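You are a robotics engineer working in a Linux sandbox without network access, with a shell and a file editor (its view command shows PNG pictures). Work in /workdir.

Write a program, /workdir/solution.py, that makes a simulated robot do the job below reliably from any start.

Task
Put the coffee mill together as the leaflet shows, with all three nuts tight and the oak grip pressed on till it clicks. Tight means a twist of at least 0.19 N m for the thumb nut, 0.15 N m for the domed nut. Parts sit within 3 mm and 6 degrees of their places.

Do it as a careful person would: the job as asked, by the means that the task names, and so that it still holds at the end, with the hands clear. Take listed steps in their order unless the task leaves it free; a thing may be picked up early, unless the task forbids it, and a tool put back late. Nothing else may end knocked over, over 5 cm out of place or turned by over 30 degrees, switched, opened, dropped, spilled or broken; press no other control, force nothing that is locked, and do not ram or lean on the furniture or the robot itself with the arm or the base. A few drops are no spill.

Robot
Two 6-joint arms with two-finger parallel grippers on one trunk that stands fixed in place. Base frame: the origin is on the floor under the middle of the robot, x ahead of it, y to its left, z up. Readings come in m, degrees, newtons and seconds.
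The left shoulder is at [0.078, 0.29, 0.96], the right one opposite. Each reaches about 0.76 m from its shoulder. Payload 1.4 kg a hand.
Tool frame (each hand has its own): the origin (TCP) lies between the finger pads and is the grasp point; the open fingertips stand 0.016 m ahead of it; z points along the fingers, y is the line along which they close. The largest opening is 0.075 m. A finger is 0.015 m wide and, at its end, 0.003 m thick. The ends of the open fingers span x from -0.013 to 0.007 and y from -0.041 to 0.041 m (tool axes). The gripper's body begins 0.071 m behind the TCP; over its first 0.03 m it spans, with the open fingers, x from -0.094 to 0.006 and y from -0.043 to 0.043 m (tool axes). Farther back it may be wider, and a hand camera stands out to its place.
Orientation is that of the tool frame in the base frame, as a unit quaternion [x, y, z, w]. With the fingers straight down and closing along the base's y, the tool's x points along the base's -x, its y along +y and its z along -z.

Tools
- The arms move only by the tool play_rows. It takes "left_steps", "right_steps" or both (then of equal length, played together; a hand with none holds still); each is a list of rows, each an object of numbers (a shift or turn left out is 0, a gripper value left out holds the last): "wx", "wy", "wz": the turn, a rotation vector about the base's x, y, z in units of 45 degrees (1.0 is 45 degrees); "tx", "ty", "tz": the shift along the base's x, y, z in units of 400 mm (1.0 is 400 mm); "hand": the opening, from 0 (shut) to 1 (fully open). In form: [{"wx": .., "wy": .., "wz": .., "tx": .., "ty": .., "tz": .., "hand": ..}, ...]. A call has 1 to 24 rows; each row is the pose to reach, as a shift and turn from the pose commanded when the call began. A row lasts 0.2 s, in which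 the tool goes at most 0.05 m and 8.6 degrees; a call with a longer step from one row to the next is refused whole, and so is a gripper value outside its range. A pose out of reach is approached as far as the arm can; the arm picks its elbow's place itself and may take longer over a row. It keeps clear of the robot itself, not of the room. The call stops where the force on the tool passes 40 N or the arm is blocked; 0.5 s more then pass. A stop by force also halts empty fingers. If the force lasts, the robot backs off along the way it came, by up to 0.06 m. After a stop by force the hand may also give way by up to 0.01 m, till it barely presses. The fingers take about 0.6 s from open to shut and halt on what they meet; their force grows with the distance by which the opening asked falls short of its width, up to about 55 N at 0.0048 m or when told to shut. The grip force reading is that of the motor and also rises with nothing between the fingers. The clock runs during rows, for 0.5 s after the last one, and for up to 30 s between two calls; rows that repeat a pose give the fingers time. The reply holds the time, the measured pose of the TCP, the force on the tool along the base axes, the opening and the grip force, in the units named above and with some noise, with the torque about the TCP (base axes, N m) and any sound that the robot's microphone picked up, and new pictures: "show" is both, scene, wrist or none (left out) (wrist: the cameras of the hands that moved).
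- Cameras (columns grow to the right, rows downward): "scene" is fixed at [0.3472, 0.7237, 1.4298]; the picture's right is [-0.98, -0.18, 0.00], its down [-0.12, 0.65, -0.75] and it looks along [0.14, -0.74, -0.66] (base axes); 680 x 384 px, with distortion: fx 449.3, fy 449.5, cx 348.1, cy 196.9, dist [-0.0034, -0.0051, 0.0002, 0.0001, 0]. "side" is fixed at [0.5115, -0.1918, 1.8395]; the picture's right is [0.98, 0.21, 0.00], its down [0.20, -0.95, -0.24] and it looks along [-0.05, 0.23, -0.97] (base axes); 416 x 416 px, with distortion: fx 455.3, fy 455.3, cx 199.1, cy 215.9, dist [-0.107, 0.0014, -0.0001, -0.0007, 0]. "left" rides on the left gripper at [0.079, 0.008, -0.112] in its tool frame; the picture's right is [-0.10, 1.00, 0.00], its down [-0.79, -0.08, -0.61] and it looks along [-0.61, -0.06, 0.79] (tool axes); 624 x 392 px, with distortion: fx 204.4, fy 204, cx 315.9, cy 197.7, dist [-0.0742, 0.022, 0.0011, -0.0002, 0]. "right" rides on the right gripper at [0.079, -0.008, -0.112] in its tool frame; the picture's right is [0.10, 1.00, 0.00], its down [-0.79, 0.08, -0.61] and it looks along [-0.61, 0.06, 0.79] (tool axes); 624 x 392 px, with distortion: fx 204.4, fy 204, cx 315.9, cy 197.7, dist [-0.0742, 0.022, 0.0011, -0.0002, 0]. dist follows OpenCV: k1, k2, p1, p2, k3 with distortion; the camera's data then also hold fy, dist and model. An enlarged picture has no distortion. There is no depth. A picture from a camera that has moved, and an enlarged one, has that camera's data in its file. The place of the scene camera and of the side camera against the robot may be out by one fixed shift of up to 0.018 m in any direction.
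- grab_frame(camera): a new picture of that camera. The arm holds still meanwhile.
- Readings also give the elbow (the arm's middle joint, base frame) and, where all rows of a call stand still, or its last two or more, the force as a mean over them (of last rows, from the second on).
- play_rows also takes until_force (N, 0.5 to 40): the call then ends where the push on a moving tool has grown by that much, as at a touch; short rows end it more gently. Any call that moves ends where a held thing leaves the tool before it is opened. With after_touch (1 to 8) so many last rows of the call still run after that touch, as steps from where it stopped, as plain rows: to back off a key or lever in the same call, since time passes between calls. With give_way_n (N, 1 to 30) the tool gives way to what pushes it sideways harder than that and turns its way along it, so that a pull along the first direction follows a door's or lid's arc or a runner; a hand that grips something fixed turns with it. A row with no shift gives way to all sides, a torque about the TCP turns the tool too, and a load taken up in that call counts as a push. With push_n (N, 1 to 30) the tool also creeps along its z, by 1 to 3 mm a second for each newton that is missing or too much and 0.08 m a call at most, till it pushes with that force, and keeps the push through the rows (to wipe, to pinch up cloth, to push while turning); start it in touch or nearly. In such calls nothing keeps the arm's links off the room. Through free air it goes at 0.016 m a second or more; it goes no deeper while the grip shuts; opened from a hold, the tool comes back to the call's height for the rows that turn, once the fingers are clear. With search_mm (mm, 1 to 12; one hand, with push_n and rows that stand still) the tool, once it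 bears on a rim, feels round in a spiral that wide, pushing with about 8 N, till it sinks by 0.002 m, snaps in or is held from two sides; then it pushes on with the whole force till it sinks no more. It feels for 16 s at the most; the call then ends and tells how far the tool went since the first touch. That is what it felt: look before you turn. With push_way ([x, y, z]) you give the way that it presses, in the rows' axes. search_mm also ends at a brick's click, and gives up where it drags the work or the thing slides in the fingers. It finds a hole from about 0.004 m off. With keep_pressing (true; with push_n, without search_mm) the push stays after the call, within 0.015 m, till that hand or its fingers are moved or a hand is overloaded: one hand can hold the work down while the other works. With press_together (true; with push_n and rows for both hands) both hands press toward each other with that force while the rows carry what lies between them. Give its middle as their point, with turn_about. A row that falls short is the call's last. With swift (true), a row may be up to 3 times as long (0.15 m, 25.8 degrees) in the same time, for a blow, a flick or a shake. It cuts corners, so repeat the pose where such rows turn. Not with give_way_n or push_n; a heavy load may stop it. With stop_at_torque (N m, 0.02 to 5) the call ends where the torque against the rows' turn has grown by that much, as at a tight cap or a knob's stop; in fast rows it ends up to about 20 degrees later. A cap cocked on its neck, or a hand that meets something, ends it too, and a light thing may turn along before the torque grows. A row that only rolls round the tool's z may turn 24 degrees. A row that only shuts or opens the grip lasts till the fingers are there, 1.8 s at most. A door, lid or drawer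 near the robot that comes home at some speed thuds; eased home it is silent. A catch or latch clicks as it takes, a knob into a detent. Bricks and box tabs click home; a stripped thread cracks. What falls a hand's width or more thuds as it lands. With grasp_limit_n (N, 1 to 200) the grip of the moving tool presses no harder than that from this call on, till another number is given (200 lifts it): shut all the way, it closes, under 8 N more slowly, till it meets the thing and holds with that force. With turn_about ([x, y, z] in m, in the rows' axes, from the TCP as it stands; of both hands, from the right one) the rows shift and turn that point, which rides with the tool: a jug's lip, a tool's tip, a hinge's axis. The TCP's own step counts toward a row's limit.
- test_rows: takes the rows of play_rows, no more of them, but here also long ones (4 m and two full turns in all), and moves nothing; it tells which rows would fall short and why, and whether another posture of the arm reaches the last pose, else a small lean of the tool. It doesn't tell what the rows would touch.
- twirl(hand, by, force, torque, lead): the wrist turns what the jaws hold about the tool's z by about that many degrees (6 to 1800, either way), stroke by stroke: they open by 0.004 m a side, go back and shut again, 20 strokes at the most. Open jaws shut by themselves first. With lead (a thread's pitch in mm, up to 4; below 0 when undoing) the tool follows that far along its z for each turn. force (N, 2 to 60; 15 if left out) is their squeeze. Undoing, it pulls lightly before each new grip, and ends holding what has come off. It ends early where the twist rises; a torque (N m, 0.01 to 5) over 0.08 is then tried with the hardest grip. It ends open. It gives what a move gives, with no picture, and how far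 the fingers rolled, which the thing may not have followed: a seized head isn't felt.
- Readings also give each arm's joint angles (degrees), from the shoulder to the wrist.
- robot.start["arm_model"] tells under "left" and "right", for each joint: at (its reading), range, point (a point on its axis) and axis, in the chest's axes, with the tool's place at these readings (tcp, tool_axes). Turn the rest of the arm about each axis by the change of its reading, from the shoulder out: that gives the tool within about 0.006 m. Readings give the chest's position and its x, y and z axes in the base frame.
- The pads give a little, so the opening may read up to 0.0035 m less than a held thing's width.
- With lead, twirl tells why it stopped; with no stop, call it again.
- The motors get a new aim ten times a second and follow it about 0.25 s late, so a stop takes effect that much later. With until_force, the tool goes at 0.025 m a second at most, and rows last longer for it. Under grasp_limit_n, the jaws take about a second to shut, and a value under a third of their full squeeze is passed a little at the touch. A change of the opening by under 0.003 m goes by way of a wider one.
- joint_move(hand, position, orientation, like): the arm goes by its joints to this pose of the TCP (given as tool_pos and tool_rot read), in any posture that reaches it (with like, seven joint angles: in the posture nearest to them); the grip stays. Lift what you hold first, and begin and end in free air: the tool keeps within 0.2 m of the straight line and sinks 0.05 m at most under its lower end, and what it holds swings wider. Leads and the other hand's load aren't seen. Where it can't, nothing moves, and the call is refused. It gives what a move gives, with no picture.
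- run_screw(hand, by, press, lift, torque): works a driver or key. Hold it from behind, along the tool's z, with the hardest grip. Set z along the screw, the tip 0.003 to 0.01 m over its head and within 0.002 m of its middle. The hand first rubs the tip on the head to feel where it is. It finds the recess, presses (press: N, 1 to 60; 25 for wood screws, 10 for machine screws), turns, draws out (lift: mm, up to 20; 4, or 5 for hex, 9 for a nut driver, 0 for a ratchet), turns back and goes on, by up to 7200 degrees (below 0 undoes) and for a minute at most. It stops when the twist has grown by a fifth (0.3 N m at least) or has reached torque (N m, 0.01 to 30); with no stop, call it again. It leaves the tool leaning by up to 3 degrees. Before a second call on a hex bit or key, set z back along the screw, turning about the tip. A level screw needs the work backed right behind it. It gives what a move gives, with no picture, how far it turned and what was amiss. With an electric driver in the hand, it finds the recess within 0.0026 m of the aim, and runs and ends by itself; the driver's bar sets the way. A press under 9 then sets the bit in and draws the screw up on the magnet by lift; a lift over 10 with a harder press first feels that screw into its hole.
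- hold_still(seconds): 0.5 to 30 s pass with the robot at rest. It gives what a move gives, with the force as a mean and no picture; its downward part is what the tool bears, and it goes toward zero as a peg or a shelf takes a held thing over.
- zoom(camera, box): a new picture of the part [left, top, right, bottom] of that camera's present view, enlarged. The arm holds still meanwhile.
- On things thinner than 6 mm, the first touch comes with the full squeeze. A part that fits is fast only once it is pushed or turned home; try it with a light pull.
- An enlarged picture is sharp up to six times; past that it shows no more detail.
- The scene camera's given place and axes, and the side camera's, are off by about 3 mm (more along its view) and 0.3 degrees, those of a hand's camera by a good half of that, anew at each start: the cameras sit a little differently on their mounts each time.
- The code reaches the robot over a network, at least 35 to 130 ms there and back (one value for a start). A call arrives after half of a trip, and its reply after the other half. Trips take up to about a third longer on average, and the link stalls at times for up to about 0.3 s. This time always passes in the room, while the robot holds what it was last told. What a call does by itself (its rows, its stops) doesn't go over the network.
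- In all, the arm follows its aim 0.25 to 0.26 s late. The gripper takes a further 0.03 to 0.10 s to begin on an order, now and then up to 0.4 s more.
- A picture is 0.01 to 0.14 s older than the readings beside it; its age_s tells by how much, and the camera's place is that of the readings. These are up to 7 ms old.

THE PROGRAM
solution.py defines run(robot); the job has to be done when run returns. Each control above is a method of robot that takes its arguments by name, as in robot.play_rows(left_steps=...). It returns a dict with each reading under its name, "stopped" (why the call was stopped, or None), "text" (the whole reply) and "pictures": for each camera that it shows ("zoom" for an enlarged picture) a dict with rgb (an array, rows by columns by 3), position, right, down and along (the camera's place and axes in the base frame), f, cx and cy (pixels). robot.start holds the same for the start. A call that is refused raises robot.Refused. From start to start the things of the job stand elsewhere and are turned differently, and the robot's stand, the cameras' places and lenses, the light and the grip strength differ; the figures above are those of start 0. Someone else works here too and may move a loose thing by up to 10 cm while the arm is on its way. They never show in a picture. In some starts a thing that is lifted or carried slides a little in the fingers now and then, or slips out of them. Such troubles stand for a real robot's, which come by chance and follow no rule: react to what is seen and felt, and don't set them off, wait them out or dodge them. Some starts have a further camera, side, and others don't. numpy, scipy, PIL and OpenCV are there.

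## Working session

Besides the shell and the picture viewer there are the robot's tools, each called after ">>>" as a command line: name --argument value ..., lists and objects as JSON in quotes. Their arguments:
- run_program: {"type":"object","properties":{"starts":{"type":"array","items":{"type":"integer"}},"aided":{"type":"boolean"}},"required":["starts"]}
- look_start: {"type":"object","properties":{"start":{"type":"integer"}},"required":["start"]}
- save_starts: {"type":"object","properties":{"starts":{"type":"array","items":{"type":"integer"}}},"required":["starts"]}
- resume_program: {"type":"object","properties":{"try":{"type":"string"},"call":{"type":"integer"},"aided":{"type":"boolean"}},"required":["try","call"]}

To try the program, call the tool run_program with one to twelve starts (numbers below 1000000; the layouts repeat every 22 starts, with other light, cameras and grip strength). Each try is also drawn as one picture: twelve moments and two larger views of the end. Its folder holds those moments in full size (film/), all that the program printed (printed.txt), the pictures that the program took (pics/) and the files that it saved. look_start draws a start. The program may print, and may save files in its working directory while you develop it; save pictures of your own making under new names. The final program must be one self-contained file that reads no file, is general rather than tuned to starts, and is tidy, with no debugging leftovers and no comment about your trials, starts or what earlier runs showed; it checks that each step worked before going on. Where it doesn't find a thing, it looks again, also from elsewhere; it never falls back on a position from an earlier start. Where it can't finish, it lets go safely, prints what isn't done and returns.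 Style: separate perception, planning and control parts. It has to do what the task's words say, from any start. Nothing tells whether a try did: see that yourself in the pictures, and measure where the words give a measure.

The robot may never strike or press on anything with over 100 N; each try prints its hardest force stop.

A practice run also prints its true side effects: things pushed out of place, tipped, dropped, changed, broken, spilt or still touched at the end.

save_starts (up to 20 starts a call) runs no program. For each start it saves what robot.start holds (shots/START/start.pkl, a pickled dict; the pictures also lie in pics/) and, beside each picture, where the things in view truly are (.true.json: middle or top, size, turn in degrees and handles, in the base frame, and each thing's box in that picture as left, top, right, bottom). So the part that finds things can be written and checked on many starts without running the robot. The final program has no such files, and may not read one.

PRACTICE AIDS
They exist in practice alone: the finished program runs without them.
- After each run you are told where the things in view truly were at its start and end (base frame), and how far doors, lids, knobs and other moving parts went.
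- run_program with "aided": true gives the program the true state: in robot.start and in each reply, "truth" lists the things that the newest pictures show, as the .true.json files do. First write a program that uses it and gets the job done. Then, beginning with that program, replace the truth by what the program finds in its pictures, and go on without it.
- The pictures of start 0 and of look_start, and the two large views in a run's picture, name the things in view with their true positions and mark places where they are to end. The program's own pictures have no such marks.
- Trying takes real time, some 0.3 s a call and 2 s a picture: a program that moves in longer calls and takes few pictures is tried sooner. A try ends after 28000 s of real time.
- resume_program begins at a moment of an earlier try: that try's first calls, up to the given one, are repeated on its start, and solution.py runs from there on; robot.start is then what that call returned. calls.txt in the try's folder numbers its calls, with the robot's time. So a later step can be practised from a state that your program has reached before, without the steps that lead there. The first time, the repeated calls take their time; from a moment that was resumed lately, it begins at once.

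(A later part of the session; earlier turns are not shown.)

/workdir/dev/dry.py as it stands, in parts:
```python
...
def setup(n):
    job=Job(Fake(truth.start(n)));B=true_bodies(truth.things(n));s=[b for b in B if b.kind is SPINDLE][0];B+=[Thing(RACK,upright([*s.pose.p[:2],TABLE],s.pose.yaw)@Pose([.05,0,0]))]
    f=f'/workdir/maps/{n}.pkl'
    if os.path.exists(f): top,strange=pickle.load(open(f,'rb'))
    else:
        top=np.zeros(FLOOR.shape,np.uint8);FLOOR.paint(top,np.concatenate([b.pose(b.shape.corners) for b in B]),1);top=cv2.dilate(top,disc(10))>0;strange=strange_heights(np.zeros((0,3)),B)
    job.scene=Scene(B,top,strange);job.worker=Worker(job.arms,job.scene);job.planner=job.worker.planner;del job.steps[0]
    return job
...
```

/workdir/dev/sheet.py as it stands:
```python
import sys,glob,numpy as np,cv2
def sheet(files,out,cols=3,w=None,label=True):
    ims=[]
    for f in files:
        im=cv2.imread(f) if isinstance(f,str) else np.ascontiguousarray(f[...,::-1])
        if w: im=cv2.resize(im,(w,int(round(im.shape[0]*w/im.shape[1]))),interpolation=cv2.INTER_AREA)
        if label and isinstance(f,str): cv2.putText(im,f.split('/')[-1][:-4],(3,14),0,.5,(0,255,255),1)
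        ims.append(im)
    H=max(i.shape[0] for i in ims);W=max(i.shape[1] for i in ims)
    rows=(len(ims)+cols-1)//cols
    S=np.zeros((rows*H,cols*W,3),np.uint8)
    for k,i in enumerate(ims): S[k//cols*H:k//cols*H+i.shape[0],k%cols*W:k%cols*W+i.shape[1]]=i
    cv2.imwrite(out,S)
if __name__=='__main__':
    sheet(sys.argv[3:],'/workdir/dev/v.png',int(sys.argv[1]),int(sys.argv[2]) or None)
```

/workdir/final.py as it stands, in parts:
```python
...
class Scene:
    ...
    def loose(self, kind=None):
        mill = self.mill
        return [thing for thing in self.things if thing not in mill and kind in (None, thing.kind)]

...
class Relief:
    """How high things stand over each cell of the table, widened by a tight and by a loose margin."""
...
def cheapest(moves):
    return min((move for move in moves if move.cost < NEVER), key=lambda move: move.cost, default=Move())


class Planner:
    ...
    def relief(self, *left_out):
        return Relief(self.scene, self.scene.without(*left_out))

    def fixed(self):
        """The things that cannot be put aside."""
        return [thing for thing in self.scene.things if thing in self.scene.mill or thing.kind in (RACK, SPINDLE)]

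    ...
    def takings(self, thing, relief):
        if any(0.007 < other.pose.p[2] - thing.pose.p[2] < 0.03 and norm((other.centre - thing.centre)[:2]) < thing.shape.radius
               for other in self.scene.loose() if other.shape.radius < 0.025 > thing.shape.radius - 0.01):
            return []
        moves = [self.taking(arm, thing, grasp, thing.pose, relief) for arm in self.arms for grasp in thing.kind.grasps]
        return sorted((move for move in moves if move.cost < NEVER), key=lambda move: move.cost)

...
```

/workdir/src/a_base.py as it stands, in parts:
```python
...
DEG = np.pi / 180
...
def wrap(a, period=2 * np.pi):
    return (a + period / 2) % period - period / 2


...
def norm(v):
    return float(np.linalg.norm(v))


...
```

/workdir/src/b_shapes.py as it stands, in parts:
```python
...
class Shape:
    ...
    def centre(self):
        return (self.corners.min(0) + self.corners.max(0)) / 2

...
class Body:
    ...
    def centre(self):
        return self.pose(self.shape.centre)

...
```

```bash
cd /workdir; cat src/c_parts.py; cat dev/lg.sh dev/tm.py dev/dbg.py dev/ed.py
```

```text
from b_shapes import *


# ======================================================================================
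# The parts of the mill (mm; each origin lies at the middle of the foot)
# ======================================================================================

TABLE = 0.74
LEDGE, LINTEL, POCKET, LID, STUD_TIP = 13.4, 55.3, 78.2, 87.5, 152.8
STUDS = (-54, 54)
PIN = 87.3


def box_shape():
    shape = Shape().block((-73.8, 73.8), (-77, 73.8), (0, LEDGE), 0.7, 0.5, 0.4).block((-45, 45), (55, 65), (LEDGE, LINTEL))
    shape.frame((-65, 65), (-65, 65), LID).circle(24.35, LID).circle(4.15, POCKET + 0.7)
    shape.turned([(34.5, LID, 0), (24.35, LID, 0), (24.35, POCKET, 0), (0, POCKET, 0)])
    shape.line([(-45, -65, LEDGE), (-45, -65, LINTEL), (45, -65, LINTEL), (45, -65, LEDGE)], 0.7)
    shape.line([(x, y, LEDGE) for x, y in ((-45, -65), (-65, -65), (-65, 65), (65, 65), (65, -65), (45, -65))], 0.3)
    shape.line([(x, -65.4, z) for x, z in ((-28, 67), (28, 67), (28, 82.1), (-28, 82.1), (-28, 67))])
    for k in (-1, 1):
        shape.block((45 * k, 65 * k), (-65, 65), (LEDGE, LINTEL))
        shape.block((25.3 * k, 65 * k), (-65, 65), (LINTEL, LID)).block((-65, 65), (25.3 * k, 65 * k), (LINTEL, LID))
        for y in (-65, 65):
            shape.line([(65 * k, y, LEDGE), (65 * k, y, LID)], 0.7)
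        shape.line([(x, y * k, LID) for x, y in ((-4.5, 24.3), (-4.5, 29.4), (4.5, 29.4), (4.5, 24.3))], 1, 1)
        shape.frame((-10.7, 10.7), (11.6 * k, 17.2 * k), POCKET + 0.7, 1, 2)
    for x in STUDS:
        shape.turned([(2.8, LID, 0), (2.8, 138, 1), (3, 138.1, 0), (3, 151.1, 0), (2, STUD_TIP, 1), (0, STUD_TIP, 0)], (x, 0), 1)
    return shape


def drawer_shape():
    shape = Shape().block((-50, 50), (-7.5, 0), (0, 46), 1, 0.5, 0.5).block((-37.7, 37.7), (0, 115.6), (0, 4.5))
    shape.block((-37.7, 37.7), (0, 7.1), (0, 40.1)).block((-37.7, 37.7), (109.7, 116.1), (0, 40.1))
    shape.frame((-37.7, 37.7), (7.1, 109.7), 40.1, 0.8).frame((-37.7, 37.7), (7.1, 109.7), 4.5, 0.2)
    shape.line([(-40, 116.2, 40.1), (40, 116.2, 40.1)], 0.7).line([(-40, 117.1, 0), (40, 117.1, 0)], 0.3)
    for k in (-1, 1):
        shape.block((37.7 * k, 44.7 * k), (0, 115.6), (0, 40.1))
        shape.line([(44.7 * k, 0, 40.1), (44.7 * k, 111, 40.1)]).line([(44.7 * k, 0, 0), (44.7 * k, 111, 0)], 0.5)
    knob = Shape().turned([(0, 0, 0), (3.75, 0, 0), (3.75, 7.6, 0)], outline=1)
    knob.turned([(0, 7.6, 0), (8.5, 7.6, 1), (8.5, 18.9, 0.7), (5, 21.8, 0.5), (0, 21.8, 0)], outline=1)
    return shape.attach(knob, Pose(np.array([0, -7.5, 22]) * MM, rot_x(np.pi / 2)))


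def ring_shape():
    shape = Shape().turned([(15.95, 0, 0.7), (21.1, 0, 0.2), (24.03, 1.95, 0.3), (24.03, 19.1, 1), (23, 20.1, 0.4),
                            (20.42, 20.1, 1), (15.95, 0, 0)])
    for k in (-1, 1):
        shape.block((-3.95, 3.95), (23.6 * k, 28.7 * k), (2, 8.4))
        shape.line([(x, y * k, 8.4) for x, y in ((-3.95, 23.7), (-3.95, 28.7), (3.95, 28.7), (3.95, 23.7))], 1, 1)
        for x in (-3.95, 3.95):
            shape.line([(x, 28.7 * k, 2), (x, 28.7 * k, 8.4)], 0.7, 1).line([(x, 23.7 * k, 2), (x, 23.7 * k, 8.4)], 0.5, 1)
    return shape


def tube(radius, bore, height, chamfer):
    return Shape().turned([(bore, 0, 0.3), (radius - 0.3, 0, 0.6), (radius, 0.4, 0), (radius, height - chamfer, 0.5),
                           (radius - 0.6, height, 1), (bore, height, 1), (bore, 0, 0)])


def spindle_shape():
    shape = Shape().turned([(0, 0, 0), (2.5, 0, 0), (4.05, 2, 0), (4.05, 15.8, 0), (14.35, 15.8, 0.7), (8.05, 35.6, 0.7), (0, 35.6, 0)], outline=1)
    shape.turned([(6, 35.6, 0.5), (6, 122.2, 0.5), (5.5, 122.7, 0.5), (0, 122.7, 0)], outline=1)
    return with_square(shape)


def with_square(shape):
    shape.block((-3.4, 3.4), (-3.4, 3.4), (122.7, 132.2), 1, 1, 0.5)
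    return shape.turned([(2.95, 132.2, 0), (2.95, 143.8, 0), (2, 145, 0.7), (0, 145, 0)], outline=1)


class Grasp:
    """The tool's pose in a part's frame, the width between the fingers, and how little it is liked.

    A rough grasp serves to move a part about the table, but not to fit it."""

    def __init__(self, tool, width, cost=0.0, rough=False):
        self.tool, self.width, self.cost, self.rough = tool, width, cost, rough


def pinches(tips, width, azimuths=(0,), leans=range(-30, 51, 10), slant=0, cost=0.0, rough=False):
    """Grasps whose fingertips reach down to a point (mm, degrees)."""
    grasps = []
    for azimuth in azimuths:
        R = rot_x(slant * DEG) @ tool_turn(azimuth * DEG)
        for lean in np.array(leans) * DEG:
            pad = np.array(tips) - R[:, 2] * (7 * np.cos(lean) + 6 * abs(np.sin(lean)))
            grasps.append(Grasp(Pose(pad * MM, R @ rot_y(-lean)) @ Pose([0, 0, -10 * MM]), width * MM, cost, rough))
    return grasps


class Kind:
    """A sort of part. It looks the same in so many turns about its axis, and is held with a squeeze (N).

    Its rests are the ways in which it can lie on a level plane, the first one on its foot."""

    ROUND = 24

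    def __init__(self, name, shape, grasps=(), turns=ROUND, squeeze=20, count=1, reversible=False):
        self.name, self.shape, self.grasps = name, shape, list(grasps)
        self.turns, self.squeeze, self.count = turns, squeeze, count
        self.rests = [self.resting(np.eye(3))]
        self.likes = [upright((0, 0, 0), 2 * np.pi * k / turns) for k in range(turns)]
        if reversible:
            self.likes += [Pose(2 * shape.centre * UP, rot_x(np.pi)) @ like for like in self.likes]

    def alike(self, pose):
        return [pose @ like for like in self.likes]

    def resting(self, R):
        return Pose([*-(R @ self.shape.centre)[:2], -(self.shape.corners @ R[2]).min()], R)

    def may_lie(self, R, point, width, leans=range(-40, 51, 10)):
        """Add a rest, and grasps across it round a point of the part (mm)."""
        rest = self.resting(R)
        x, y, z = rest(np.array(point) * MM) / MM
        self.rests.append(rest)
        self.grasps += [Grasp(rest.inv() @ grasp.tool, grasp.width, 0.3)
                        for grasp in pinches((x, y, max(z - 8, 2.5)), width, ALONG, leans)]

    def settled(self, pose, level=TABLE):
        """The pose nearest to this one in which the part rests on a level."""
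        up = max((rest.R[2] @ like.R for rest in self.rests for like in self.likes), key=lambda up: up @ pose.R[2])
        R = pose.R @ Rotation.align_vectors([pose.R[2]], [up])[0].as_matrix()
        return self.resting(R).moved([*pose(self.shape.centre)[:2], level])


class Thing(Body):
    """A part at a pose. Its merit tells how surely it was recognised."""

    def __init__(self, kind, pose):
        super().__init__(kind.shape, pose)
        self.kind, self.merit = kind, 1.0


ALONG, ACROSS = (0, 180), (90, 270)
MILD = range(-20, 31, 10)
BOX = Kind("box", box_shape(), [
    grasp for azimuth in range(0, 360, 90) for k in (-1, 1)
    for grasp in pinches(rot_z(azimuth * DEG) @ [-3, 43.5 * k, 77], 43, [azimuth], range(-10, 41, 10))], 1, 200)
DRAWER = Kind("drawer", drawer_shape(), (
    pinches((0, -0.2, 27), 14.6, ALONG, MILD) + pinches((0, 113, 22), 7, ALONG, MILD, cost=0.5)
    + pinches((41.2, 45, 22), 7, ACROSS, MILD, cost=0.2) + pinches((-41.2, 45, 22), 7, ACROSS, MILD, cost=0.2)), 1, 200)
RACK = Kind("rack", Shape().block((-74, 74), (-26.5, 26.5), (0, 22), 1, 0.5, 0.7)
            .circle(8, 22, 0.5, (-50, 0)).circle(8, 22, 0.5).circle(8, 22, 0.5, (50, 0)), turns=2)
RACK_HOLES = [Pose(np.array([x, 0, 7]) * MM) for x in (-50, 0, 50)]
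RING = Kind("ring burr", ring_shape(), [grasp for azimuth in range(0, 180, 15) for grasp in pinches(
    (0, 0, 12), 47, [azimuth], MILD, cost=0.5 * np.cos(azimuth * DEG) ** 8)]
    + pinches((0, 0, 10), 47, range(0, 180, 15), (40, 50), rough=True), 2, 35)
SPINDLE = Kind("spindle", spindle_shape(), pinches((0, 0, 97), 12, range(0, 90, 15), range(-30, 61, 10)), 4, 200)
SPACER = Kind("spacer", tube(7.45, 3.3, 42.2, 0.5),
              pinches((0, 0, 20), 15) + pinches((0, 0, 29), 15, leans=(54, 57, 60), rough=True), count=2, reversible=True)
HOPPER = Kind("hopper", Shape().turned([(25.8, 0, 0.5), (28.9, 0, 0.5), (28.9, 10.7, 0.5), (43.05, 41, 1), (39.72, 41, 1),
                                        (21.4, 10.6, 0.7), (25.8, 9, 0), (25.8, 0, 0)]),
              pinches((0, 34.8, 28.6), 4.5, ALONG, range(-30, 41, 10), slant=-28), squeeze=200)
BRIDGE = Kind("bridge", Shape().block((-66, 66), (-12, 12), (0, 11.9), 1, 0.3, 0.7)
              .turned([(6.35, 11.9, 0), (10.55, 11.9, 0.7), (10.55, 16, 1), (6.35, 16, 1), (6.35, 11.9, 0)])
              .circle(3.6, 11.9, 1, (STUDS[0], 0)).circle(3.6, 11.9, 1, (STUDS[1], 0)),
              [grasp for x in (0, -18, 18, -40) for grasp in pinches((x, 0, 2.5), 24, cost=(x / 35) ** 2)], 2, 200)
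NUT = Kind("thumb nut", tube(11.95, 3.35, 12.05, 1.15), pinches((0, 0, 3), 24.5), count=2)
SPRING = Kind("spring", Shape().turned([(7.6, 0, 0), (8.5, 0.4, 0.5), (8.9, 1.3, 0), (8.9, 14.7, 0), (8.5, 15.6, 0), (7.6, 16, 0),
                                        (6.8, 15.6, 0.3), (6.3, 14.7, 0), (6.3, 1.3, 0), (7.6, 0, 0)], outline=1),
              pinches((0, 0, 7), 18), squeeze=15, reversible=True)
WHEEL = Kind("grind wheel", tube(20.47, 6.46, 12.1, 0.85), pinches((0, 0, 3), 41))
COLLAR = Kind("collar", tube(13.07, 6.47, 10.1, 0.5), pinches((0, 0, 2.5), 26))
CRANK = Kind("crank", Shape().block((-11.1, 97), (-9.5, 9.5), (0, 11.5), 1, 0.3, 0.7).frame((-4, 4), (-4, 4), 11.5, 1, 1.5)
             .turned([(4, 11.5, 0.3), (4, 33, 0), (2.65, 34.7, 1), (0, 34.7, 0)], (PIN, 0), 1),
             [grasp for x in (15, 35, 60) for grasp in pinches((x, 0, 2.5), 19, ALONG, cost=((x - 30) / 35) ** 2)], 1, 200)
DOME = Kind("domed nut", Shape().turned([(0, 0, 0), (12.4, 0.3, 0.5), (12.4, 13.5, 0.5), (11.1, 15, 0.7), (10.6, 17, 0), (9.2, 19.8, 0),
                                         (5.6, 22.1, 0), (3, 23, 0), (0, 23.4, 0)], outline=1), pinches((0, 0, 3), 24.8))
GRIP = Kind("oak grip", Shape().turned([(0, 0, 0), (10.57, 0, 0.7), (12.18, 8.3, 0), (13.5, 16.6, 0), (13.42, 24, 0.7), (13.3, 29.8, 0),
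                                        (10.98, 35.15, 0.7), (0, 36.4, 0)], outline=1), pinches((0, 0, 14), 26.6), squeeze=200)
KINDS = (BOX, DRAWER, RACK, HOPPER, BRIDGE, CRANK, RING, WHEEL, SPINDLE, GRIP, NUT, COLLAR, DOME, SPRING, SPACER)
KIT = [kind for kind in KINDS for _ in range(kind.count)]

# Colours as tints: the logarithms of red to green, of blue to green and of green.
COLOURS = {BOX: (0.30, -0.20, 4.1), DRAWER: (0.18, -0.25, 4.7), RACK: (0.2, -0.3, 4.9), HOPPER: (0.34, -0.37, 4.1),
           BRIDGE: (0.02, 0.01, 4.1), CRANK: (0, 0, 4.2), RING: (-0.04, -0.05, 4.4), WHEEL: (0.02, 0.01, 4.1),
           SPINDLE: (0.06, -0.10, 4.7), GRIP: (0.27, -0.37, 4.6), NUT: (0.19, -0.68, 4.55), COLLAR: (0.02, -0.04, 5.2),
           DOME: (-0.02, -0.03, 4.8), SPRING: (0.01, -0.02, 4.85), SPACER: (0.12, -0.6, 4.4)}

# Points on the brass plate and the brass knob, which tell the front from the back.
BRASS = (0.2, -0.6, 4.55)
FRONTS = {BOX: np.array([*product(range(-22, 23, 4), [-66], (71, 78))]) * MM,
          DRAWER: np.array([(8.8 * np.sin(a), y, 22 + 8.8 * np.cos(a)) for a in (-0.8, -0.4, 0, 0.4, 0.8) for y in (-18, -21, -24)]) * MM}

SPACER.may_lie(rot_y(90 * DEG), (0, 0, 24), 15)
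SPINDLE.may_lie(rot_y(94.5 * DEG), (0, 0, 100), 12)
SPRING.may_lie(rot_y(90 * DEG), (0, 0, 10), 18)
GRIP.may_lie(rot_y(90 * DEG), (0, 0, 21), 27)
DOME.may_lie(rot_y(90 * DEG), (0, 0, 10), 24.8)

# Where a fingertip bears best on the long parts when it draws them over the table.
HOLDS = {BRIDGE: [(STUDS[0], 0, 11.9), (0, 0, 16), (STUDS[1], 0, 11.9)], CRANK: [(0, 0, 11.5), (35, 0, 11.5), (65, 0, 11.5)]}

SPINDLE_TOP = with_square(Shape())
STUD_PAIR = Shape()
for stud in STUDS:
    STUD_PAIR.turned([(3, LID, 0), (3, STUD_TIP, 0), (0, STUD_TIP, 0)], (stud, 0))
DRAWER_PUSHES = pinches((0, -33, 14), 0, ALONG, range(-20, 41, 10))


class Seat:
    """Where a part belongs in the box's frame (mm).

    Its foot comes down from over everything, finds an opening at each gate, and is let go at rest."""

    def __init__(self, kind, place, gates=(), over=0, rest=None, play=0.6, twist=0.0):
        self.kind, self.pose = kind, Pose(np.array(place) * MM)
        self.gates, self.over = np.array(gates) * MM, max((over, *gates)) * MM
        self.rest, self.play, self.twist = (rest or place[2]) * MM, play * MM, twist


SHOULDER, SQUARE, SPINDLE_TIP = 184.5, 194, 206.8
SEATS = (
    Seat(DRAWER, (0, -65, LEDGE)),
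    Seat(RING, (0, 0, POCKET), [LID], play=0.7),
    Seat(SPINDLE, (0, 0, 61.8), [POCKET], over=98.3),
    *(Seat(SPACER, (x, 0, LID), [STUD_TIP]) for x in STUDS),
    Seat(HOPPER, (0, 0, LID), [98.3], over=SPINDLE_TIP, play=1.0),
    Seat(BRIDGE, (0, 0, 129.6), [SHOULDER, STUD_TIP], over=SPINDLE_TIP),
    *(Seat(NUT, (x, 0, 141.5), [STUD_TIP], rest=147, twist=0.29) for x in STUDS),
    Seat(SPRING, (0, 0, 145.5), [SHOULDER], over=SPINDLE_TIP),
    Seat(WHEEL, (0, 0, 161.5), [SHOULDER], over=SPINDLE_TIP),
    Seat(COLLAR, (0, 0, 173.5), [SHOULDER], over=SPINDLE_TIP),
    Seat(CRANK, (0, 0, SHOULDER), [SPINDLE_TIP, SQUARE]),
    Seat(DOME, (0, 0, 196), [SPINDLE_TIP], rest=201, twist=0.28),
    Seat(GRIP, (PIN, 0, 196), [219], rest=203),
)
#!/bin/bash
# lg.sh run from [to]
awk -v a=$2 -v b=${3:-99999} '$1+0>=a && $1+0<=b' /workdir/runs/$1*/log.txt | grep -v "travel\|lift\|^ \|^$${4:+\|$4}" | sed 's/  */ /g; s/\[ /[/g; s/ \]/]/g; s/\. / /g; s/\.\]/]/g; s/-0 /0 /g' | cut -c1-130
"""sheet of trace pictures from several runs: tm.py cols width 036_start31:428,421 ..."""
import sys,glob;sys.path.insert(0,'/workdir/dev')
from sheet import sheet
fs=[]
for a in sys.argv[3:]:
    r,sel=a.split(':');d=glob.glob(f'/workdir/runs/{r}')[0]
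    for n in sel.split(','):
        last=n.endswith('l');g=sorted(glob.glob(f'{d}/t/{int(n.rstrip("l")):04d}_*.jpg'),key=__import__('os').path.getmtime);fs+=g[-1:] if last else g
sheet(fs,'/workdir/dev/v.png',int(sys.argv[1]),int(sys.argv[2]),False)
"""debug hooks, injected as builtins (their call lines are stripped from the final program)"""
import os;os.environ['OPENBLAS_NUM_THREADS']='1'
import builtins,pickle,time,sys,numpy as np,cv2
np.set_printoptions(precision=2,suppress=True,linewidth=170)
class S: robot=None;file=None;n=0;pics=True
def log(*a):
    t=' '.join('%.2f'%x if isinstance(x,(float,np.floating)) else str(x) for x in a)
    if S.robot is None: print(t);return
    if S.file is None: S.file=open('log.txt','w')
    S.file.write(f'{S.robot.n} {t}\n');S.file.flush()
def trace(view,fit,text):
    from draw import draw
    from a_base import MM,DEG
    d=fit.guess.step_to(fit.pose)/np.repeat([MM,DEG],3)
    log(f'  see {text} q{fit.quality:.2f} n{fit.shown:.0f} d',np.round(d,1))
    if S.robot is not None and S.pics:
        os.makedirs('t',exist_ok=True);S.n+=1
        import rig
        with open(f't/{S.robot.n:04d}_{S.n%10}.pkl','wb') as f: rig.P(f).dump((cv2.imencode('.png',view.rgb)[1],view.f,view.centre,view.pose,view.riders,fit))
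        cv2.imwrite(f't/{S.robot.n:04d}_{S.n%10}.jpg',draw(view,[fit.bodies],1,others=fit.others,text=f'{S.robot.n} {text} {fit.quality:.2f}')[...,::-1])
def status(arm,text=''):
    from a_base import MM,DEG
    r=arm.reply;x=[l for l in r['text'].split('\n') if 'sound' in l.lower() or 'heard' in l.lower()]
    log(f'  {text}: t{r["t"]:.0f} short',np.round(arm.tool.step_to(arm.wanted)/np.repeat([MM,DEG],3),1),'F',np.round(arm.force),'open %.1f'%(arm.opening/MM),r['stopped'] or '',x or '')
builtins.log=log;builtins.trace=trace;builtins.status=status;builtins.checkpoint=lambda *a:None
def sub(f,a,b,n=1):
    f='/workdir/'+f;s=open(f).read();assert s.count(a)>=1,(f,a);open(f,'w').write(s.replace(a,b) if n==0 else s.replace(a,b,n))
def cut(f,a,b,new):
    f='/workdir/'+f;s=open(f).read();i=s.index(a);j=s.index(b,i+1) if b else len(s);open(f,'w').write(s[:i]+new+s[j:])
```

```bash
cd /workdir; for s in 23 26 29 31 32 33; do echo "== $s"; grep -E "ledge|entered| in \[|pushed|SEATED drawer|MOVE drawer|work place" runs/036_start$s/log.txt | sed 's/  */ /g; s/\[ /[/g' | cut -c1-170 | head -14; done
```

```text
== 23
84 work place 4.30 left [0.32 0.15 0.74] 95.05 from [0.54 0.18 0.74] 95.05
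117 work place 3.80 left [0.32 0.15 0.74] 95.05 from [0.54 0.18 0.74] 95.05
161 MOVE drawer 0.96 left [0.32 0.33 0.74] lean 2.45
178 ledge [-0.68 -68.66 12.34]: t224 short [1. 0.3 -1. 0. 0. -0. ] F [1. 0. 1.] open 14.5 
179 entered [-2.42 -63.13 12.87]: t226 short [-8.3 1.6 -4.8 0.2 1.7 0.4] F [3. -2. 0.] open 14.5 
183 ledge [0.24 -68.78 13.52]: t230 short [1.4 -0.2 -1.3 -0. -0.4 -0.1] F [-1. 1. -0.] open 14.5 
184 entered [-2.41 -62.13 13.63]: t232 short [-7.1 2. -4.2 0.5 1.1 0.4] F [2. -1. 1.] open 14.5 
190 ledge [-1.62 -70.51 12.84]: t238 short [-0.9 0.8 -1.9 0.3 0.2 -0.1] F [0. 0. 0.] open 14.5 
191 entered [-2.34 -61.96 13.45]: t240 short [-7.4 2.1 -5. 0.3 1.5 0.6] F [2. -1. 0.] open 14.5 
200 MOVE drawer 1.15 left [0.48 0.26 0.74] lean 19.98
219 ledge [-0.02 -67.87 12.7 ]: t278 short [1.2 0.2 -1.3 -0.1 0. 0.1] F [-0. 1. 1.] open 14.3 
220 entered [-1.31 -60.11 13.52]: t279 short [-5.7 0.7 -5.3 0.2 1.6 0.3] F [1. 0. 2.] open 14.3 
221 in [-4.32 -129.12 20.81]: t282 short [-22.9 1.2 -7.1 0.6 5.3 -0.1] F [4. 0. -0.] open 14.5 
263 MOVE drawer 1.23 left [0.44 0.16 0.76] lean 20.21
== 26
84 work place 3.38 left [0.42 0.15 0.74] -89.60 from [0.45 0.15 0.74] -89.60
120 work place 3.38 left [0.42 0.15 0.74] -89.60 from [0.45 0.15 0.74] -89.60
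143 MOVE drawer 1.45 left [0.31 0.29 0.74] lean 10.69
160 ledge [2.38 -67.73 13.84]: t218 short [-1. 0.8 -1.6 0.3 0.4 0.2] F [-1. 0. 1.] open 14.6 
161 entered [0.4 -64.81 10.91]: t220 short [10.1 -0.7 -3.2 -0.3 -1.9 0.3] F [-6. 0. 5.] open 14.6 
166 ledge [0.12 -68.36 14.65]: t225 short [-0.7 0. -2.9 0.2 0.2 -0.1] F [-1. 1. 3.] open 14.6 
167 entered [-0.65 -62.07 12.43]: t226 short [7.7 -0.6 -3.9 -0.7 -1.4 0.3] F [-5. 1. 5.] open 14.6 
172 ledge [-0.8 -69.25 14.01]: t231 short [-0.1 -0.3 -2.5 0.1 0.1 -0.1] F [-2. 0. 2.] open 14.6 
173 entered [-1.78 -56.54 12.55]: t233 short [2.6 -0.1 -2.3 -0.4 -0.6 -0.4] F [-3. -0. 3.] open 14.6 
174 in [-0.81 -102.38 13.52]: t236 short [0.3 -0.7 -0.1 -0.1 -0.1 -0.4] F [-3. 1. 1.] open 14.6 
178 SEATED drawer [-0.27 -2.12 0.08 -0.26 0.43 -0.04]
182 pushed: t246 short [13.3 -2.6 0.1 -0.5 -2.8 -0.6] F [-4. -0. 2.] open 0.0 
185 SEATED drawer [-0.11 -0.03 -0.27 0.54 0.19 0.18]
== 29
84 work place 4.19 right [0.42 -0.18 0.74] -88.89 from [0.51 -0.21 0.74] -88.89
126 MOVE drawer 0.89 right [0.28 0.01 0.74] lean 0.09
142 ledge [-0.68 -69.43 13.26]: t175 short [-0.5 -0.5 -1.6 -0.1 0.1 -0. ] F [-0. 1. -0.] open 14.5 
143 entered [-0.2 -53.41 13.27]: t177 short [-0.4 -0.1 -1.4 -0.3 0.2 0.1] F [-0. 0. -1.] open 14.5 
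144 in [0.33 -102.79 13.78]: t180 short [0.7 0.5 -0.4 -0.2 -0.1 0. ] F [-1. 0. -2.] open 14.5 
148 SEATED drawer [0.11 -1.02 -0.34 -0.26 -0.35 -0.05]
152 pushed: t190 short [16.8 2.7 2. 0.1 -3.7 0.5] F [-4. 0. 2.] open 0.0 
155 SEATED drawer [0.22 -2.39 -0.93 0.49 -0.94 0.5 ]
159 pushed: t198 short [14.3 0.9 -0.1 0.4 -3.2 0.4] F [-4. 1. 3.] open 0.0 
162 SEATED drawer [0.09 -0.16 -1.08 -0.34 -1.08 1.01]
== 31
84 work place 5.72 left [0.4 0.12 0.74] -145.64 from [0.51 0.06 0.74] -85.64
261 work place 5.72 left [0.4 0.12 0.74] -145.64 from [0.51 0.06 0.74] -85.64
300 work place 5.03 left [0.4 0.12 0.74] -145.64 from [0.51 0.06 0.74] -85.64
398 MOVE drawer 0.84 left [0.36 0.51 0.74] lean 0.55
415 ledge [-0.23 -68.09 12.94]: t515 short [-1. 0.8 -1.5 -0.1 0.2 0. ] F [0. -0. 0.] open 14.4 
416 entered [-1.1 -51.88 12.48]: t517 short [-1.8 0.4 -0.8 0. 0.2 0. ] F [-2. -0. -1.] open 14.4 
417 in [0. -102.17 13.71]: t520 short [0. 0.1 -0.3 -0.3 -0.1 -0.1] F [-2. 1. -2.] open 14.4 
421 SEATED drawer [-0.58 -0.91 -0.6 -1.23 -0.06 0.49]
425 pushed: t530 short [10.2 -8.6 -0.4 -1.5 -2.4 0.3] F [-3. 3. 2.] open 0.0 
== 32
84 work place 4.87 left [0.36 0.15 0.74] -142.41 from [0.5 0.04 0.74] -97.41
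157 MOVE drawer 0.84 left [0.38 0.51 0.74] lean 0.82
174 ledge [0.4 -70.86 12.1 ]: t232 short [0.7 -0.5 -0.8 0.1 -0.3 -0. ] F [-0. -1. 1.] open 14.3 
175 entered [-0.99 -53.96 12.25]: t234 short [-1.1 -0.9 -0.8 0.2 -0.1 0.2] F [-1. 0. -1.] open 14.3 
176 in [-1.89 -103.64 12.96]: t236 short [-0.6 -2.4 0.5 -0.1 -0.1 0.4] F [-1. 1. -1.] open 14.3 
180 SEATED drawer [-1.27 -1.44 -0.91 -0.02 -0.11 -0.42]
184 pushed: t246 short [10.2 -8.5 0.3 -2.1 -1.9 -0.2] F [-1. 3. 1.] open 0.0 
== 33
84 work place 4.57 right [0.34 0.06 0.74] 176.43 from [0.53 0.03 0.74] 176.43
171 work place 3.07 right [0.34 0.06 0.74] 176.43 from [0.53 0.03 0.74] 176.43
200 MOVE drawer 0.95 left [0.44 0.3 0.74] lean 0.44
218 ledge [-3.2 -69.64 13.95]: t314 short [-2.1 0.2 -2.4 0.1 0.4 0. ] F [0. 0. -1.] open 14.4 
219 entered [-1.2 -55.37 12.35]: t316 short [-1.1 -1.6 -1. -0. 0. 0.3] F [-0. 0. -2.] open 14.4 
220 in [-1.77 -102.49 14.38]: t319 short [-1.6 -0.1 -1. -0.4 0.2 0.2] F [-2. -0. -1.] open 14.4 
224 SEATED drawer [-1.15 -0.58 -0.54 -0.65 -0.09 -0.29]
228 pushed: t329 short [0.8 -10.8 -2.2 -2.5 -0.1 0.2] F [-0. 3. 3.] open 0.0 
231 SEATED drawer [-0.19 0.25 -0.25 -0.5 -0.16 -0.08]
```

```bash
cd /workdir; dev/lg.sh 036_start27 149 230 | head -70; echo; dev/lg.sh 036_start34 139 200 | head -50
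```

```text
149 SEARCH ['spring'] [0.45 0.02 0.75] 4 [('spring', array([0.44, 0.03, 0.75]), np.float64(0.68), 1)]
149 work place 4.09 left [0.32 0.12 0.74] 90.92 from [0.48 0.26 0.74] 135.92
149 SHIFT bridge 3.68 right rake [0.71 -0.05 0.74] [0.64 -0.07 0.74] lean 46.00 tilt 0.00
152 see bridge q0.84 n208 d [-2.8 -1.3 -1.4 0.2 0 0.2]
152 colour 1.62
154 see bridge q0.83 n197 d [0.4 -1.7 0.4 0.1 0.1 -0.1]
154 colour 1.63
158 pressed: t222 short [-3 1.5 -6.4 0 0.8 0.4] F [0 0 0] open 0.0 
159 raked: t226 short [-0.7 1.3 2.2 0.1 -0.3 0.3] F [1 0 -0] open 0.0 
161 see bridge q0.25 n201 d [9 -5.7 6.3 0 -0.3 -1.5]
161 colour 4.78
161 TROUBLE the bridge is not where it was 
161 CHECKPOINT 161 done 1 cpu 126 wall 660
179 SEARCH ['bridge'] [0.64 -0.08 0.75] 4 [('bridge', array([0.71, -0.05, 0.75]), np.float64(0.63), 0)]
179 work place 4.09 left [0.32 0.12 0.74] 90.92 from [0.48 0.26 0.74] 135.92
179 SHIFT bridge 3.65 right rake [0.71 -0.05 0.74] [0.64 -0.07 0.74] lean 46.00 tilt 0.00
182 see bridge q0.83 n210 d [-3.5 -1.7 -1.5 0.1 0.1 -0.1]
182 colour 1.63
184 see bridge q0.83 n198 d [0.5 -1.7 -0.1 0 0 -0]
184 colour 1.61
188 pressed: t280 short [-3 1.1 -6.1 -0.3 0.5 0.2] F [-1 0 1] open 0.0 
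189 raked: t284 short [-1.3 0.3 2.1 -0.4 0.2 0.2] F [1 1 -0] open 0.0 
191 see bridge q0.23 n195 d [15.7 -7.5 1.9 0.2 0.1 -0.4]
191 colour 4.90
191 TROUBLE the bridge is not where it was 
191 CHECKPOINT 191 done 1 cpu 143 wall 729
209 SEARCH ['bridge'] [0.64 -0.08 0.75] 4 [('bridge', array([0.71, -0.05, 0.75]), np.float64(0.63), 0)]
209 work place 4.09 left [0.32 0.12 0.74] 90.92 from [0.48 0.26 0.74] 135.92
209 SHIFT bridge 3.59 right rake [0.71 -0.05 0.74] [0.63 -0.07 0.74] lean 46.00 tilt 0.00
211 see bridge q0.82 n219 d [-3.8 -3.4 -1.5 0.2 0.1 -0.1]
211 colour 1.55
213 see bridge q0.82 n209 d [0.4 -1.1 0.3 0.2 -0.1 0.1]
213 colour 1.59
215 pressed: t334 short [-2.4 -1 -6 -0.3 0.7 -0.3] F [-2 0 1] open 0.0 
216 raked: t339 short [-0.7 -0.6 2.1 -0.3 0.3 -0] F [2 1 -1] open 0.0 
218 see bridge q0.19 n212 d [7.7 3.6 4 -0.2 -0.1 0.3]
218 colour 4.72
218 TROUBLE the bridge is not where it was 
218 CHECKPOINT 218 done 1 cpu 160 wall 793

139 SEARCH ['spacer'] [0.76 0.14 0.76] 4 [('spacer', array([0.75, 0.06, 0.76]), np.float64(0.94), 0)]
139 work place 4.08 left [0.4 0.24 0.74] 122.63 from [0.46 0.16 0.74] 137.63
139 SHIFT spacer 7.98 left rake [0.75 0.06 0.74] [0.76 0.14 0.74] lean 54.00 tilt 0.00
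141 see spacer q0.90 n71 d [-2 -3.2 -3.2 0 0 0]
141 colour 2.53
143 see spacer q0.90 n62 d [0.1 -0.1 -0.2 0.1 0.1 0]
143 colour 2.76
147 pressed: t205 short [-1.2 2.1 -5.8 0.1 0.5 0.1] F [-2 0 1] open 0.0 
148 raked: t209 short [2 0.2 6.9 -0.1 -0.7 -0.2] F [2 0 -0] open 0.0 
150 see spacer q0.05 n20 d [8.4 -1 1.1 0 0 0]
150 colour 4.47
150 TROUBLE the spacer is not where it was 
150 CHECKPOINT 150 done 1 cpu 129 wall 653
167 SEARCH ['spacer'] [0.76 0.13 0.76] 4 [('spacer', array([0.75, 0.06, 0.76]), np.float64(0.91), 0)]
167 work place 4.08 left [0.4 0.24 0.74] 122.63 from [0.46 0.16 0.74] 137.63
167 SHIFT spacer 7.97 left rake [0.75 0.06 0.74] [0.76 0.14 0.74] lean 54.00 tilt 0.00
169 see spacer q0.90 n71 d [-1.6 -2.8 -3.5 0.1 0.1 -0]
169 colour 2.45
171 see spacer q0.90 n68 d [0.8 2.6 0.1 0 0 -0]
171 colour 2.73
175 pressed: t255 short [-1.4 2.4 -4.7 0.2 0.4 0.1] F [-2 0 2] open 0.0 
176 raked: t259 short [3.7 -1.2 11.7 -0.3 -1.1 -0.1] F [0 0 0] open 0.0 
178 see spacer q0.03 n17 d [-0.8 0.8 0.1 0 0 0]
178 colour 4.43
178 TROUBLE the spacer is not where it was 
178 CHECKPOINT 178 done 1 cpu 147 wall 719
195 SEARCH ['spacer'] [0.75 0.14 0.76] 4 [('spacer', array([0.75, 0.06, 0.76]), np.float64(0.93), 0)]
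195 work place 4.08 left [0.4 0.24 0.74] 122.63 from [0.46 0.16 0.74] 137.63
195 SHIFT spacer 8.12 left rake [0.75 0.06 0.74] [0.76 0.14 0.74] lean 54.00 tilt 0.00
197 see spacer q0.89 n69 d [-2.7 -2.9 -3 0.1 0.1 -0]
197 colour 2.46
199 see spacer q0.90 n51 d [0.3 0.2 -0.3 -0.2 0.2 0]
199 colour 3.12
```

```bash
cd /workdir; cat dev/dry.py dev/dd.sh dev/truth.py; python dev/tm.py 3 520 036_start27:154,161 036_start34:143,150,171,178; cat src/b_shapes.py | sed -n '/^def gripper/,$p;/^FINGERS/,/^def gripper/p' | head -60
```

```text
"""planner dry run with an ideal robot"""
from rig import *
import j_job,i_skills
class Fake:
    Refused=RuntimeError
    def __init__(s,start):
        s.start=start;s.K={k:Kinematics(k,start) for k in SIDES};s.q={k:s.K[k].joints(start) for k in SIDES};s.t=0;s.open={k:.075 for k in SIDES};s.width=0
    def play_rows(s,**kw):
        side='left' if 'left_steps' in kw else 'right';K=s.K[side];o=K.forward(s.q[side]);rows=kw[side+'_steps']
        r=rows[-1];P_=o.nudged(np.array([r[k] for k in('tx','ty','tz','wx','wy','wz')])*np.repeat([.4,45*DEG],3))
        s.q[side]=K.inverse(P_);s.t+=.2*len(rows)+.6
        if 'hand' in r: s.open[side]=max(r['hand']*.075,s.width-.001 if 'grasp_limit_n' in kw else 0)
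        return {'t':s.t,'stopped':None,'text':'',side+'_opening':s.open[side],side+'_force':[0,0,0],side+'_ft_torque':[0,0,.3],'q':s.q[side]}
Arm.FRICTION=np.zeros(6)+1e-6
_j=Kinematics.joints;Kinematics.joints=lambda s,r:r['q'] if 'q' in r else _j(s,r)
def sight(s,arm,bodies,cov,margin,view=None):
    f=Fit(bodies,cov);f.quality=.8;return f
Worker.sight=sight;Worker.watch_crank=lambda s,a,w=0:0;Worker.watch_pin=lambda s,a:SEATS[-1].pose.p;Worker.press=lambda s,a:0;Worker.sight_twice=lambda s,arm,thing,cov:(s.planner.lookout(s.idle(arm),arm)[0],sight(s,arm,[thing],cov,0))[1];Arm.look=lambda s,*a,**k:None
Job.ATTEMPTS=1;Worker.watch_square=lambda s,a:0;i_skills.off_colour=lambda *a:0
Worker.watch_nut=lambda s,arm,nut:setattr(nut,'pose',nut.pose.moved(-3*MM*UP))
_c=Worker.close_on
def close_on(s,move):
    move.arm.robot.width=move.grasp.width;return _c(s,move)
Worker.close_on=close_on
builtins.status=lambda *a:None;builtins.checkpoint=lambda j:None
builtins.log=lambda *a:dbg.log(*a) if not str(a[0]).startswith(' ') else None
def setup(n):
    job=Job(Fake(truth.start(n)));B=true_bodies(truth.things(n));s=[b for b in B if b.kind is SPINDLE][0];B+=[Thing(RACK,upright([*s.pose.p[:2],TABLE],s.pose.yaw)@Pose([.05,0,0]))]
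    f=f'/workdir/maps/{n}.pkl'
    if os.path.exists(f): top,strange=pickle.load(open(f,'rb'))
    else:
        top=np.zeros(FLOOR.shape,np.uint8);FLOOR.paint(top,np.concatenate([b.pose(b.shape.corners) for b in B]),1);top=cv2.dilate(top,disc(10))>0;strange=strange_heights(np.zeros((0,3)),B)
    job.scene=Scene(B,top,strange);job.worker=Worker(job.arms,job.scene);job.planner=job.worker.planner;del job.steps[0]
    return job
if __name__=='__main__':
    for n in map(int,sys.argv[1:]):
        print('== layout',n);job=setup(n);t=time.process_time()
        try:
            job.run()
            if job.steps: P(open(f'/tmp/dry{n}.pkl','wb')).dump(job.scene)
        except Exception: print(traceback.format_exc()[-700:])
        print('cpu %.0f sim %.0f'%(time.process_time()-t,job.arms[0].robot.t))
#!/bin/bash
# dry runs on two cores
cd /workdir/dev; a=();b=();i=0;for n in "$@"; do if ((i++%2)); then b+=($n); else a+=($n); fi; done
python dry.py ${a[@]} > /tmp/a.txt 2>&1 & python dry.py ${b[@]} > /tmp/b.txt 2>&1; wait; cat /tmp/a.txt /tmp/b.txt | grep -v "^HOVER\|^MOVE\|^BRACE" | sed 's/ 0.74\]/]/g' | cut -c1-170
import json,glob,pickle,numpy as np
def things(s):
    T={}
    for f in glob.glob(f'/workdir/shots/{s%22}/pics/*.true.json'):
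        for t in json.load(open(f))['things']:
            T[(t['name'],tuple(t['centre']))]=t
    return list(T.values())
def start(s): return pickle.load(open(f'/workdir/shots/{s}/start.pkl','rb'))
FINGERS = {sign: finger(sign) for sign in (-1, 1)}
PALM = (Shape().block((-95, 8), (-46, 46), (-90, -66)).block((-95, -70), (-20, 20), (-120, -90))
        .turned([(0, -200, 0), (30, -200, 0), (30, -90, 0), (0, -90, 0)], at=(-44, 0)))
CAMERA = Shape().block((68, 104), (-22, 22), (-140, -104)).block((-16, 68), (-12, 12), (-140, -118))
CHEST = Body(Shape().block((0, 166), (-430, 430), (793, 862)), Pose())


def gripper(tool, opening):
def gripper(tool, opening):
    return [Body(PALM, tool)] + [Body(shape, tool @ Pose([0, sign * opening / 2, 0])) for sign, shape in FINGERS.items()]
```

View /workdir/dev/v.png

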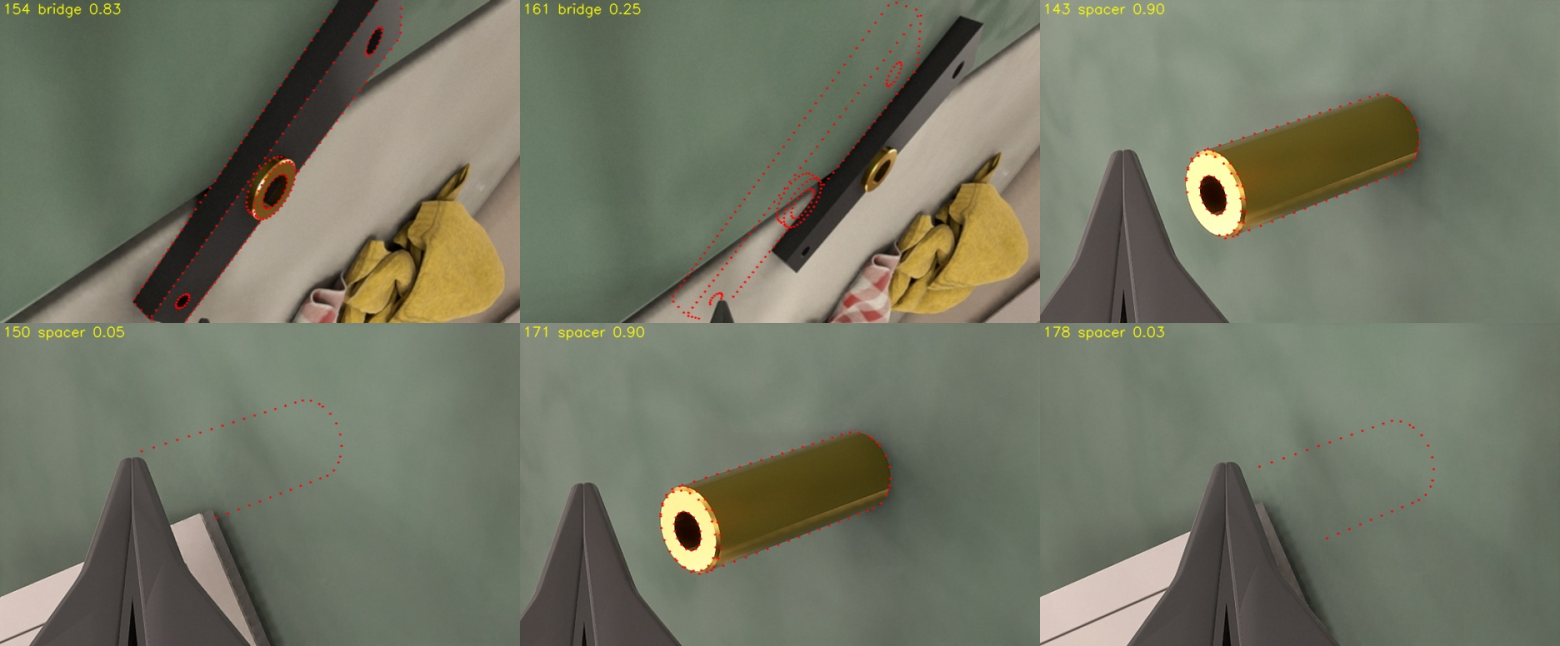

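```bash
cd /workdir; sed -n '/^def finger/,/^FINGERS/p' src/b_shapes.py; sed -n '/^def tool_turn/,/^$/p' src/a_base.py; cat > dev/far.py <<'E'
from dry import *
for n in range(22):
    job=setup(n);pl=job.planner;sc=job.scene
    for t in sc.loose():
        if t.kind is RACK: continue
        d=[norm(t.centre[:2]-a.model.base[:2]) for a in job.arms]
        if min(d)<.6: continue
        bare=Relief(sc,[o for o in pl.fixed() if o is not t and o is not sc.box])
        c=cheapest(pl.takings(t,bare)).cost;c2=cheapest(pl.takings(t,pl.relief(t))).cost
        a=job.arms[int(np.argmin(d))];out=np.arctan2(*(t.centre-a.model.base)[1::-1])
        print(n,t.kind.name,t.centre[:2].round(2),'d %.3f'%min(d),'yaw-rel %.0f'%(wrap(t.pose.yaw-out,np.pi)/DEG),'tilt %.0f'%(t.pose.tilt/DEG),'cost %.1f %.1f'%(c,c2))
E
dev/py dev/far.py
```

```text
def finger(sign):
    corners = [(-7, 0, 17), (5.5, 0, 17), (-7, 3, 17), (5.5, 3, 17), (7.5, 0, 0), (7.5, 0, -70), (7.5, 25, -70),
               (7.5, 25, -45), (-94, 0, -62), (-94, 0, -70), (-94, 20, -70)]
    return Shape().hull(np.array(corners) * [1, sign, 1])


FINGERS = {sign: finger(sign) for sign in (-1, 1)}
def tool_turn(azimuth, lean=0.0):
    """Fingers down, their tips leaning towards the azimuth, closing level and across it."""
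    return rot_z(azimuth) @ rot_y(np.pi - lean)
python3.13: can't open file '/workdir/dev/dev/far.py': [Errno 2] No such file or directory
```

```bash
cd /workdir; cat dev/py; dev/py far.py
```

```text
#!/bin/bash
cd /workdir/dev; PYTHONPATH=/workdir/dev:/workdir/src:$PYTHONPATH python "$@"
0 grind wheel [0.66 0.04] d 0.651 yaw-rel 27 tilt 0 cost 0.4 inf
0 spindle [ 0.64 -0.08] d 0.616 yaw-rel 75 tilt 0 cost 0.3 0.3
0 oak grip [0.68 0.22] d 0.623 yaw-rel -58 tilt 0 cost 0.3 0.3
1 thumb nut [0.66 0.01] d 0.661 yaw-rel -41 tilt 0 cost 0.4 1.2
2 bridge [ 0.7  -0.17] d 0.657 yaw-rel 71 tilt 0 cost inf inf
2 spacer [0.7 0. ] d 0.702 yaw-rel -34 tilt 0 cost 0.6 0.7
3 bridge [0.78 0.16] d 0.735 yaw-rel 53 tilt 0 cost inf inf
3 spacer [0.63 0.11] d 0.605 yaw-rel 90 tilt 0 cost 0.6 0.6
4 thumb nut [0.76 0.06] d 0.743 yaw-rel -7 tilt 0 cost inf inf
4 thumb nut [ 0.66 -0.04] d 0.652 yaw-rel -53 tilt 0 cost 0.4 1.4
4 spacer [0.64 0.1 ] d 0.618 yaw-rel -86 tilt 0 cost 0.3 0.9
5 bridge [ 0.71 -0.04] d 0.702 yaw-rel 56 tilt 0 cost inf inf
5 collar [0.74 0.24] d 0.688 yaw-rel 56 tilt 0 cost 1.0 inf
5 spacer [0.71 0.18] d 0.656 yaw-rel 53 tilt 0 cost 0.4 1.3
6 spindle [0.63 0.01] d 0.640 yaw-rel 4 tilt 0 cost 0.4 0.4
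6 collar [0.7  0.08] d 0.680 yaw-rel -46 tilt 0 cost 0.6 0.9
6 domed nut [0.66 0.17] d 0.609 yaw-rel -5 tilt 0 cost 0.3 0.3
7 oak grip [ 0.63 -0.06] d 0.614 yaw-rel -23 tilt 0 cost 0.3 0.3
8 grind wheel [ 0.73 -0.2 ] d 0.678 yaw-rel 7 tilt 0 cost 1.1 1.1
8 oak grip [ 0.63 -0.02] d 0.638 yaw-rel 41 tilt 0 cost 0.4 inf
8 collar [ 0.68 -0.05] d 0.673 yaw-rel 67 tilt 0 cost inf inf
8 domed nut [ 0.66 -0.13] d 0.625 yaw-rel -15 tilt 0 cost 0.3 0.3
9 ring burr [0.64 0.08] d 0.623 yaw-rel 45 tilt 0 cost 0.3 inf
9 spring [0.65 0.16] d 0.609 yaw-rel 39 tilt 0 cost 0.3 0.3
10 grind wheel [ 0.65 -0.16] d 0.607 yaw-rel -64 tilt 0 cost 0.3 1.1
10 oak grip [0.66 0.09] d 0.632 yaw-rel -14 tilt 0 cost 0.3 1.1
10 thumb nut [ 0.65 -0.06] d 0.641 yaw-rel -75 tilt 0 cost 2.0 inf
10 collar [ 0.68 -0.25] d 0.622 yaw-rel 2 tilt 0 cost 0.3 0.3
10 spacer [ 0.67 -0.2 ] d 0.618 yaw-rel 18 tilt 90 cost 0.6 1.4
11 grind wheel [ 0.64 -0.1 ] d 0.611 yaw-rel 73 tilt 0 cost 0.5 0.5
11 spring [ 0.63 -0.02] d 0.636 yaw-rel -26 tilt 0 cost 0.4 inf
12 collar [0.73 0.11] d 0.692 yaw-rel 36 tilt 0 cost 1.5 2.5
12 spacer [0.65 0.18] d 0.606 yaw-rel 84 tilt 0 cost 0.3 0.3
12 spacer [0.75 0.05] d 0.733 yaw-rel 39 tilt 0 cost inf inf
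13 spacer [0.71 0.09] d 0.682 yaw-rel 15 tilt 0 cost 0.5 0.5
14 oak grip [0.69 0.21] d 0.639 yaw-rel -61 tilt 0 cost 0.4 0.4
14 collar [ 0.67 -0.16] d 0.622 yaw-rel -74 tilt 0 cost 0.3 0.3
14 spacer [0.68 0.02] d 0.678 yaw-rel -71 tilt 0 cost 0.5 1.2
15 ring burr [0.67 0.18] d 0.619 yaw-rel -45 tilt 0 cost 0.3 0.3
15 oak grip [0.62 0.07] d 0.602 yaw-rel 86 tilt 0 cost 0.3 inf
16 grind wheel [ 0.69 -0.05] d 0.675 yaw-rel 12 tilt 0 cost 1.5 1.5
17 spindle [0.63 0.06] d 0.620 yaw-rel -0 tilt 0 cost 0.3 0.4
17 spacer [ 0.68 -0.12] d 0.647 yaw-rel -88 tilt 0 cost 0.4 0.4
18 ring burr [0.68 0.24] d 0.620 yaw-rel -28 tilt 0 cost 0.3 1.1
18 thumb nut [0.72 0.01] d 0.722 yaw-rel -44 tilt 0 cost inf inf
18 spacer [0.7  0.08] d 0.676 yaw-rel 2 tilt 0 cost 0.5 inf
19 grind wheel [ 0.64 -0.12] d 0.608 yaw-rel 14 tilt 0 cost 0.3 0.3
19 spacer [0.7  0.05] d 0.689 yaw-rel -42 tilt 0 cost 0.8 0.8
20 spindle [0.65 0.05] d 0.642 yaw-rel -37 tilt 0 cost 0.4 0.4
21 domed nut [ 0.71 -0.42] d 0.663 yaw-rel -60 tilt 0 cost 0.8 0.8
```

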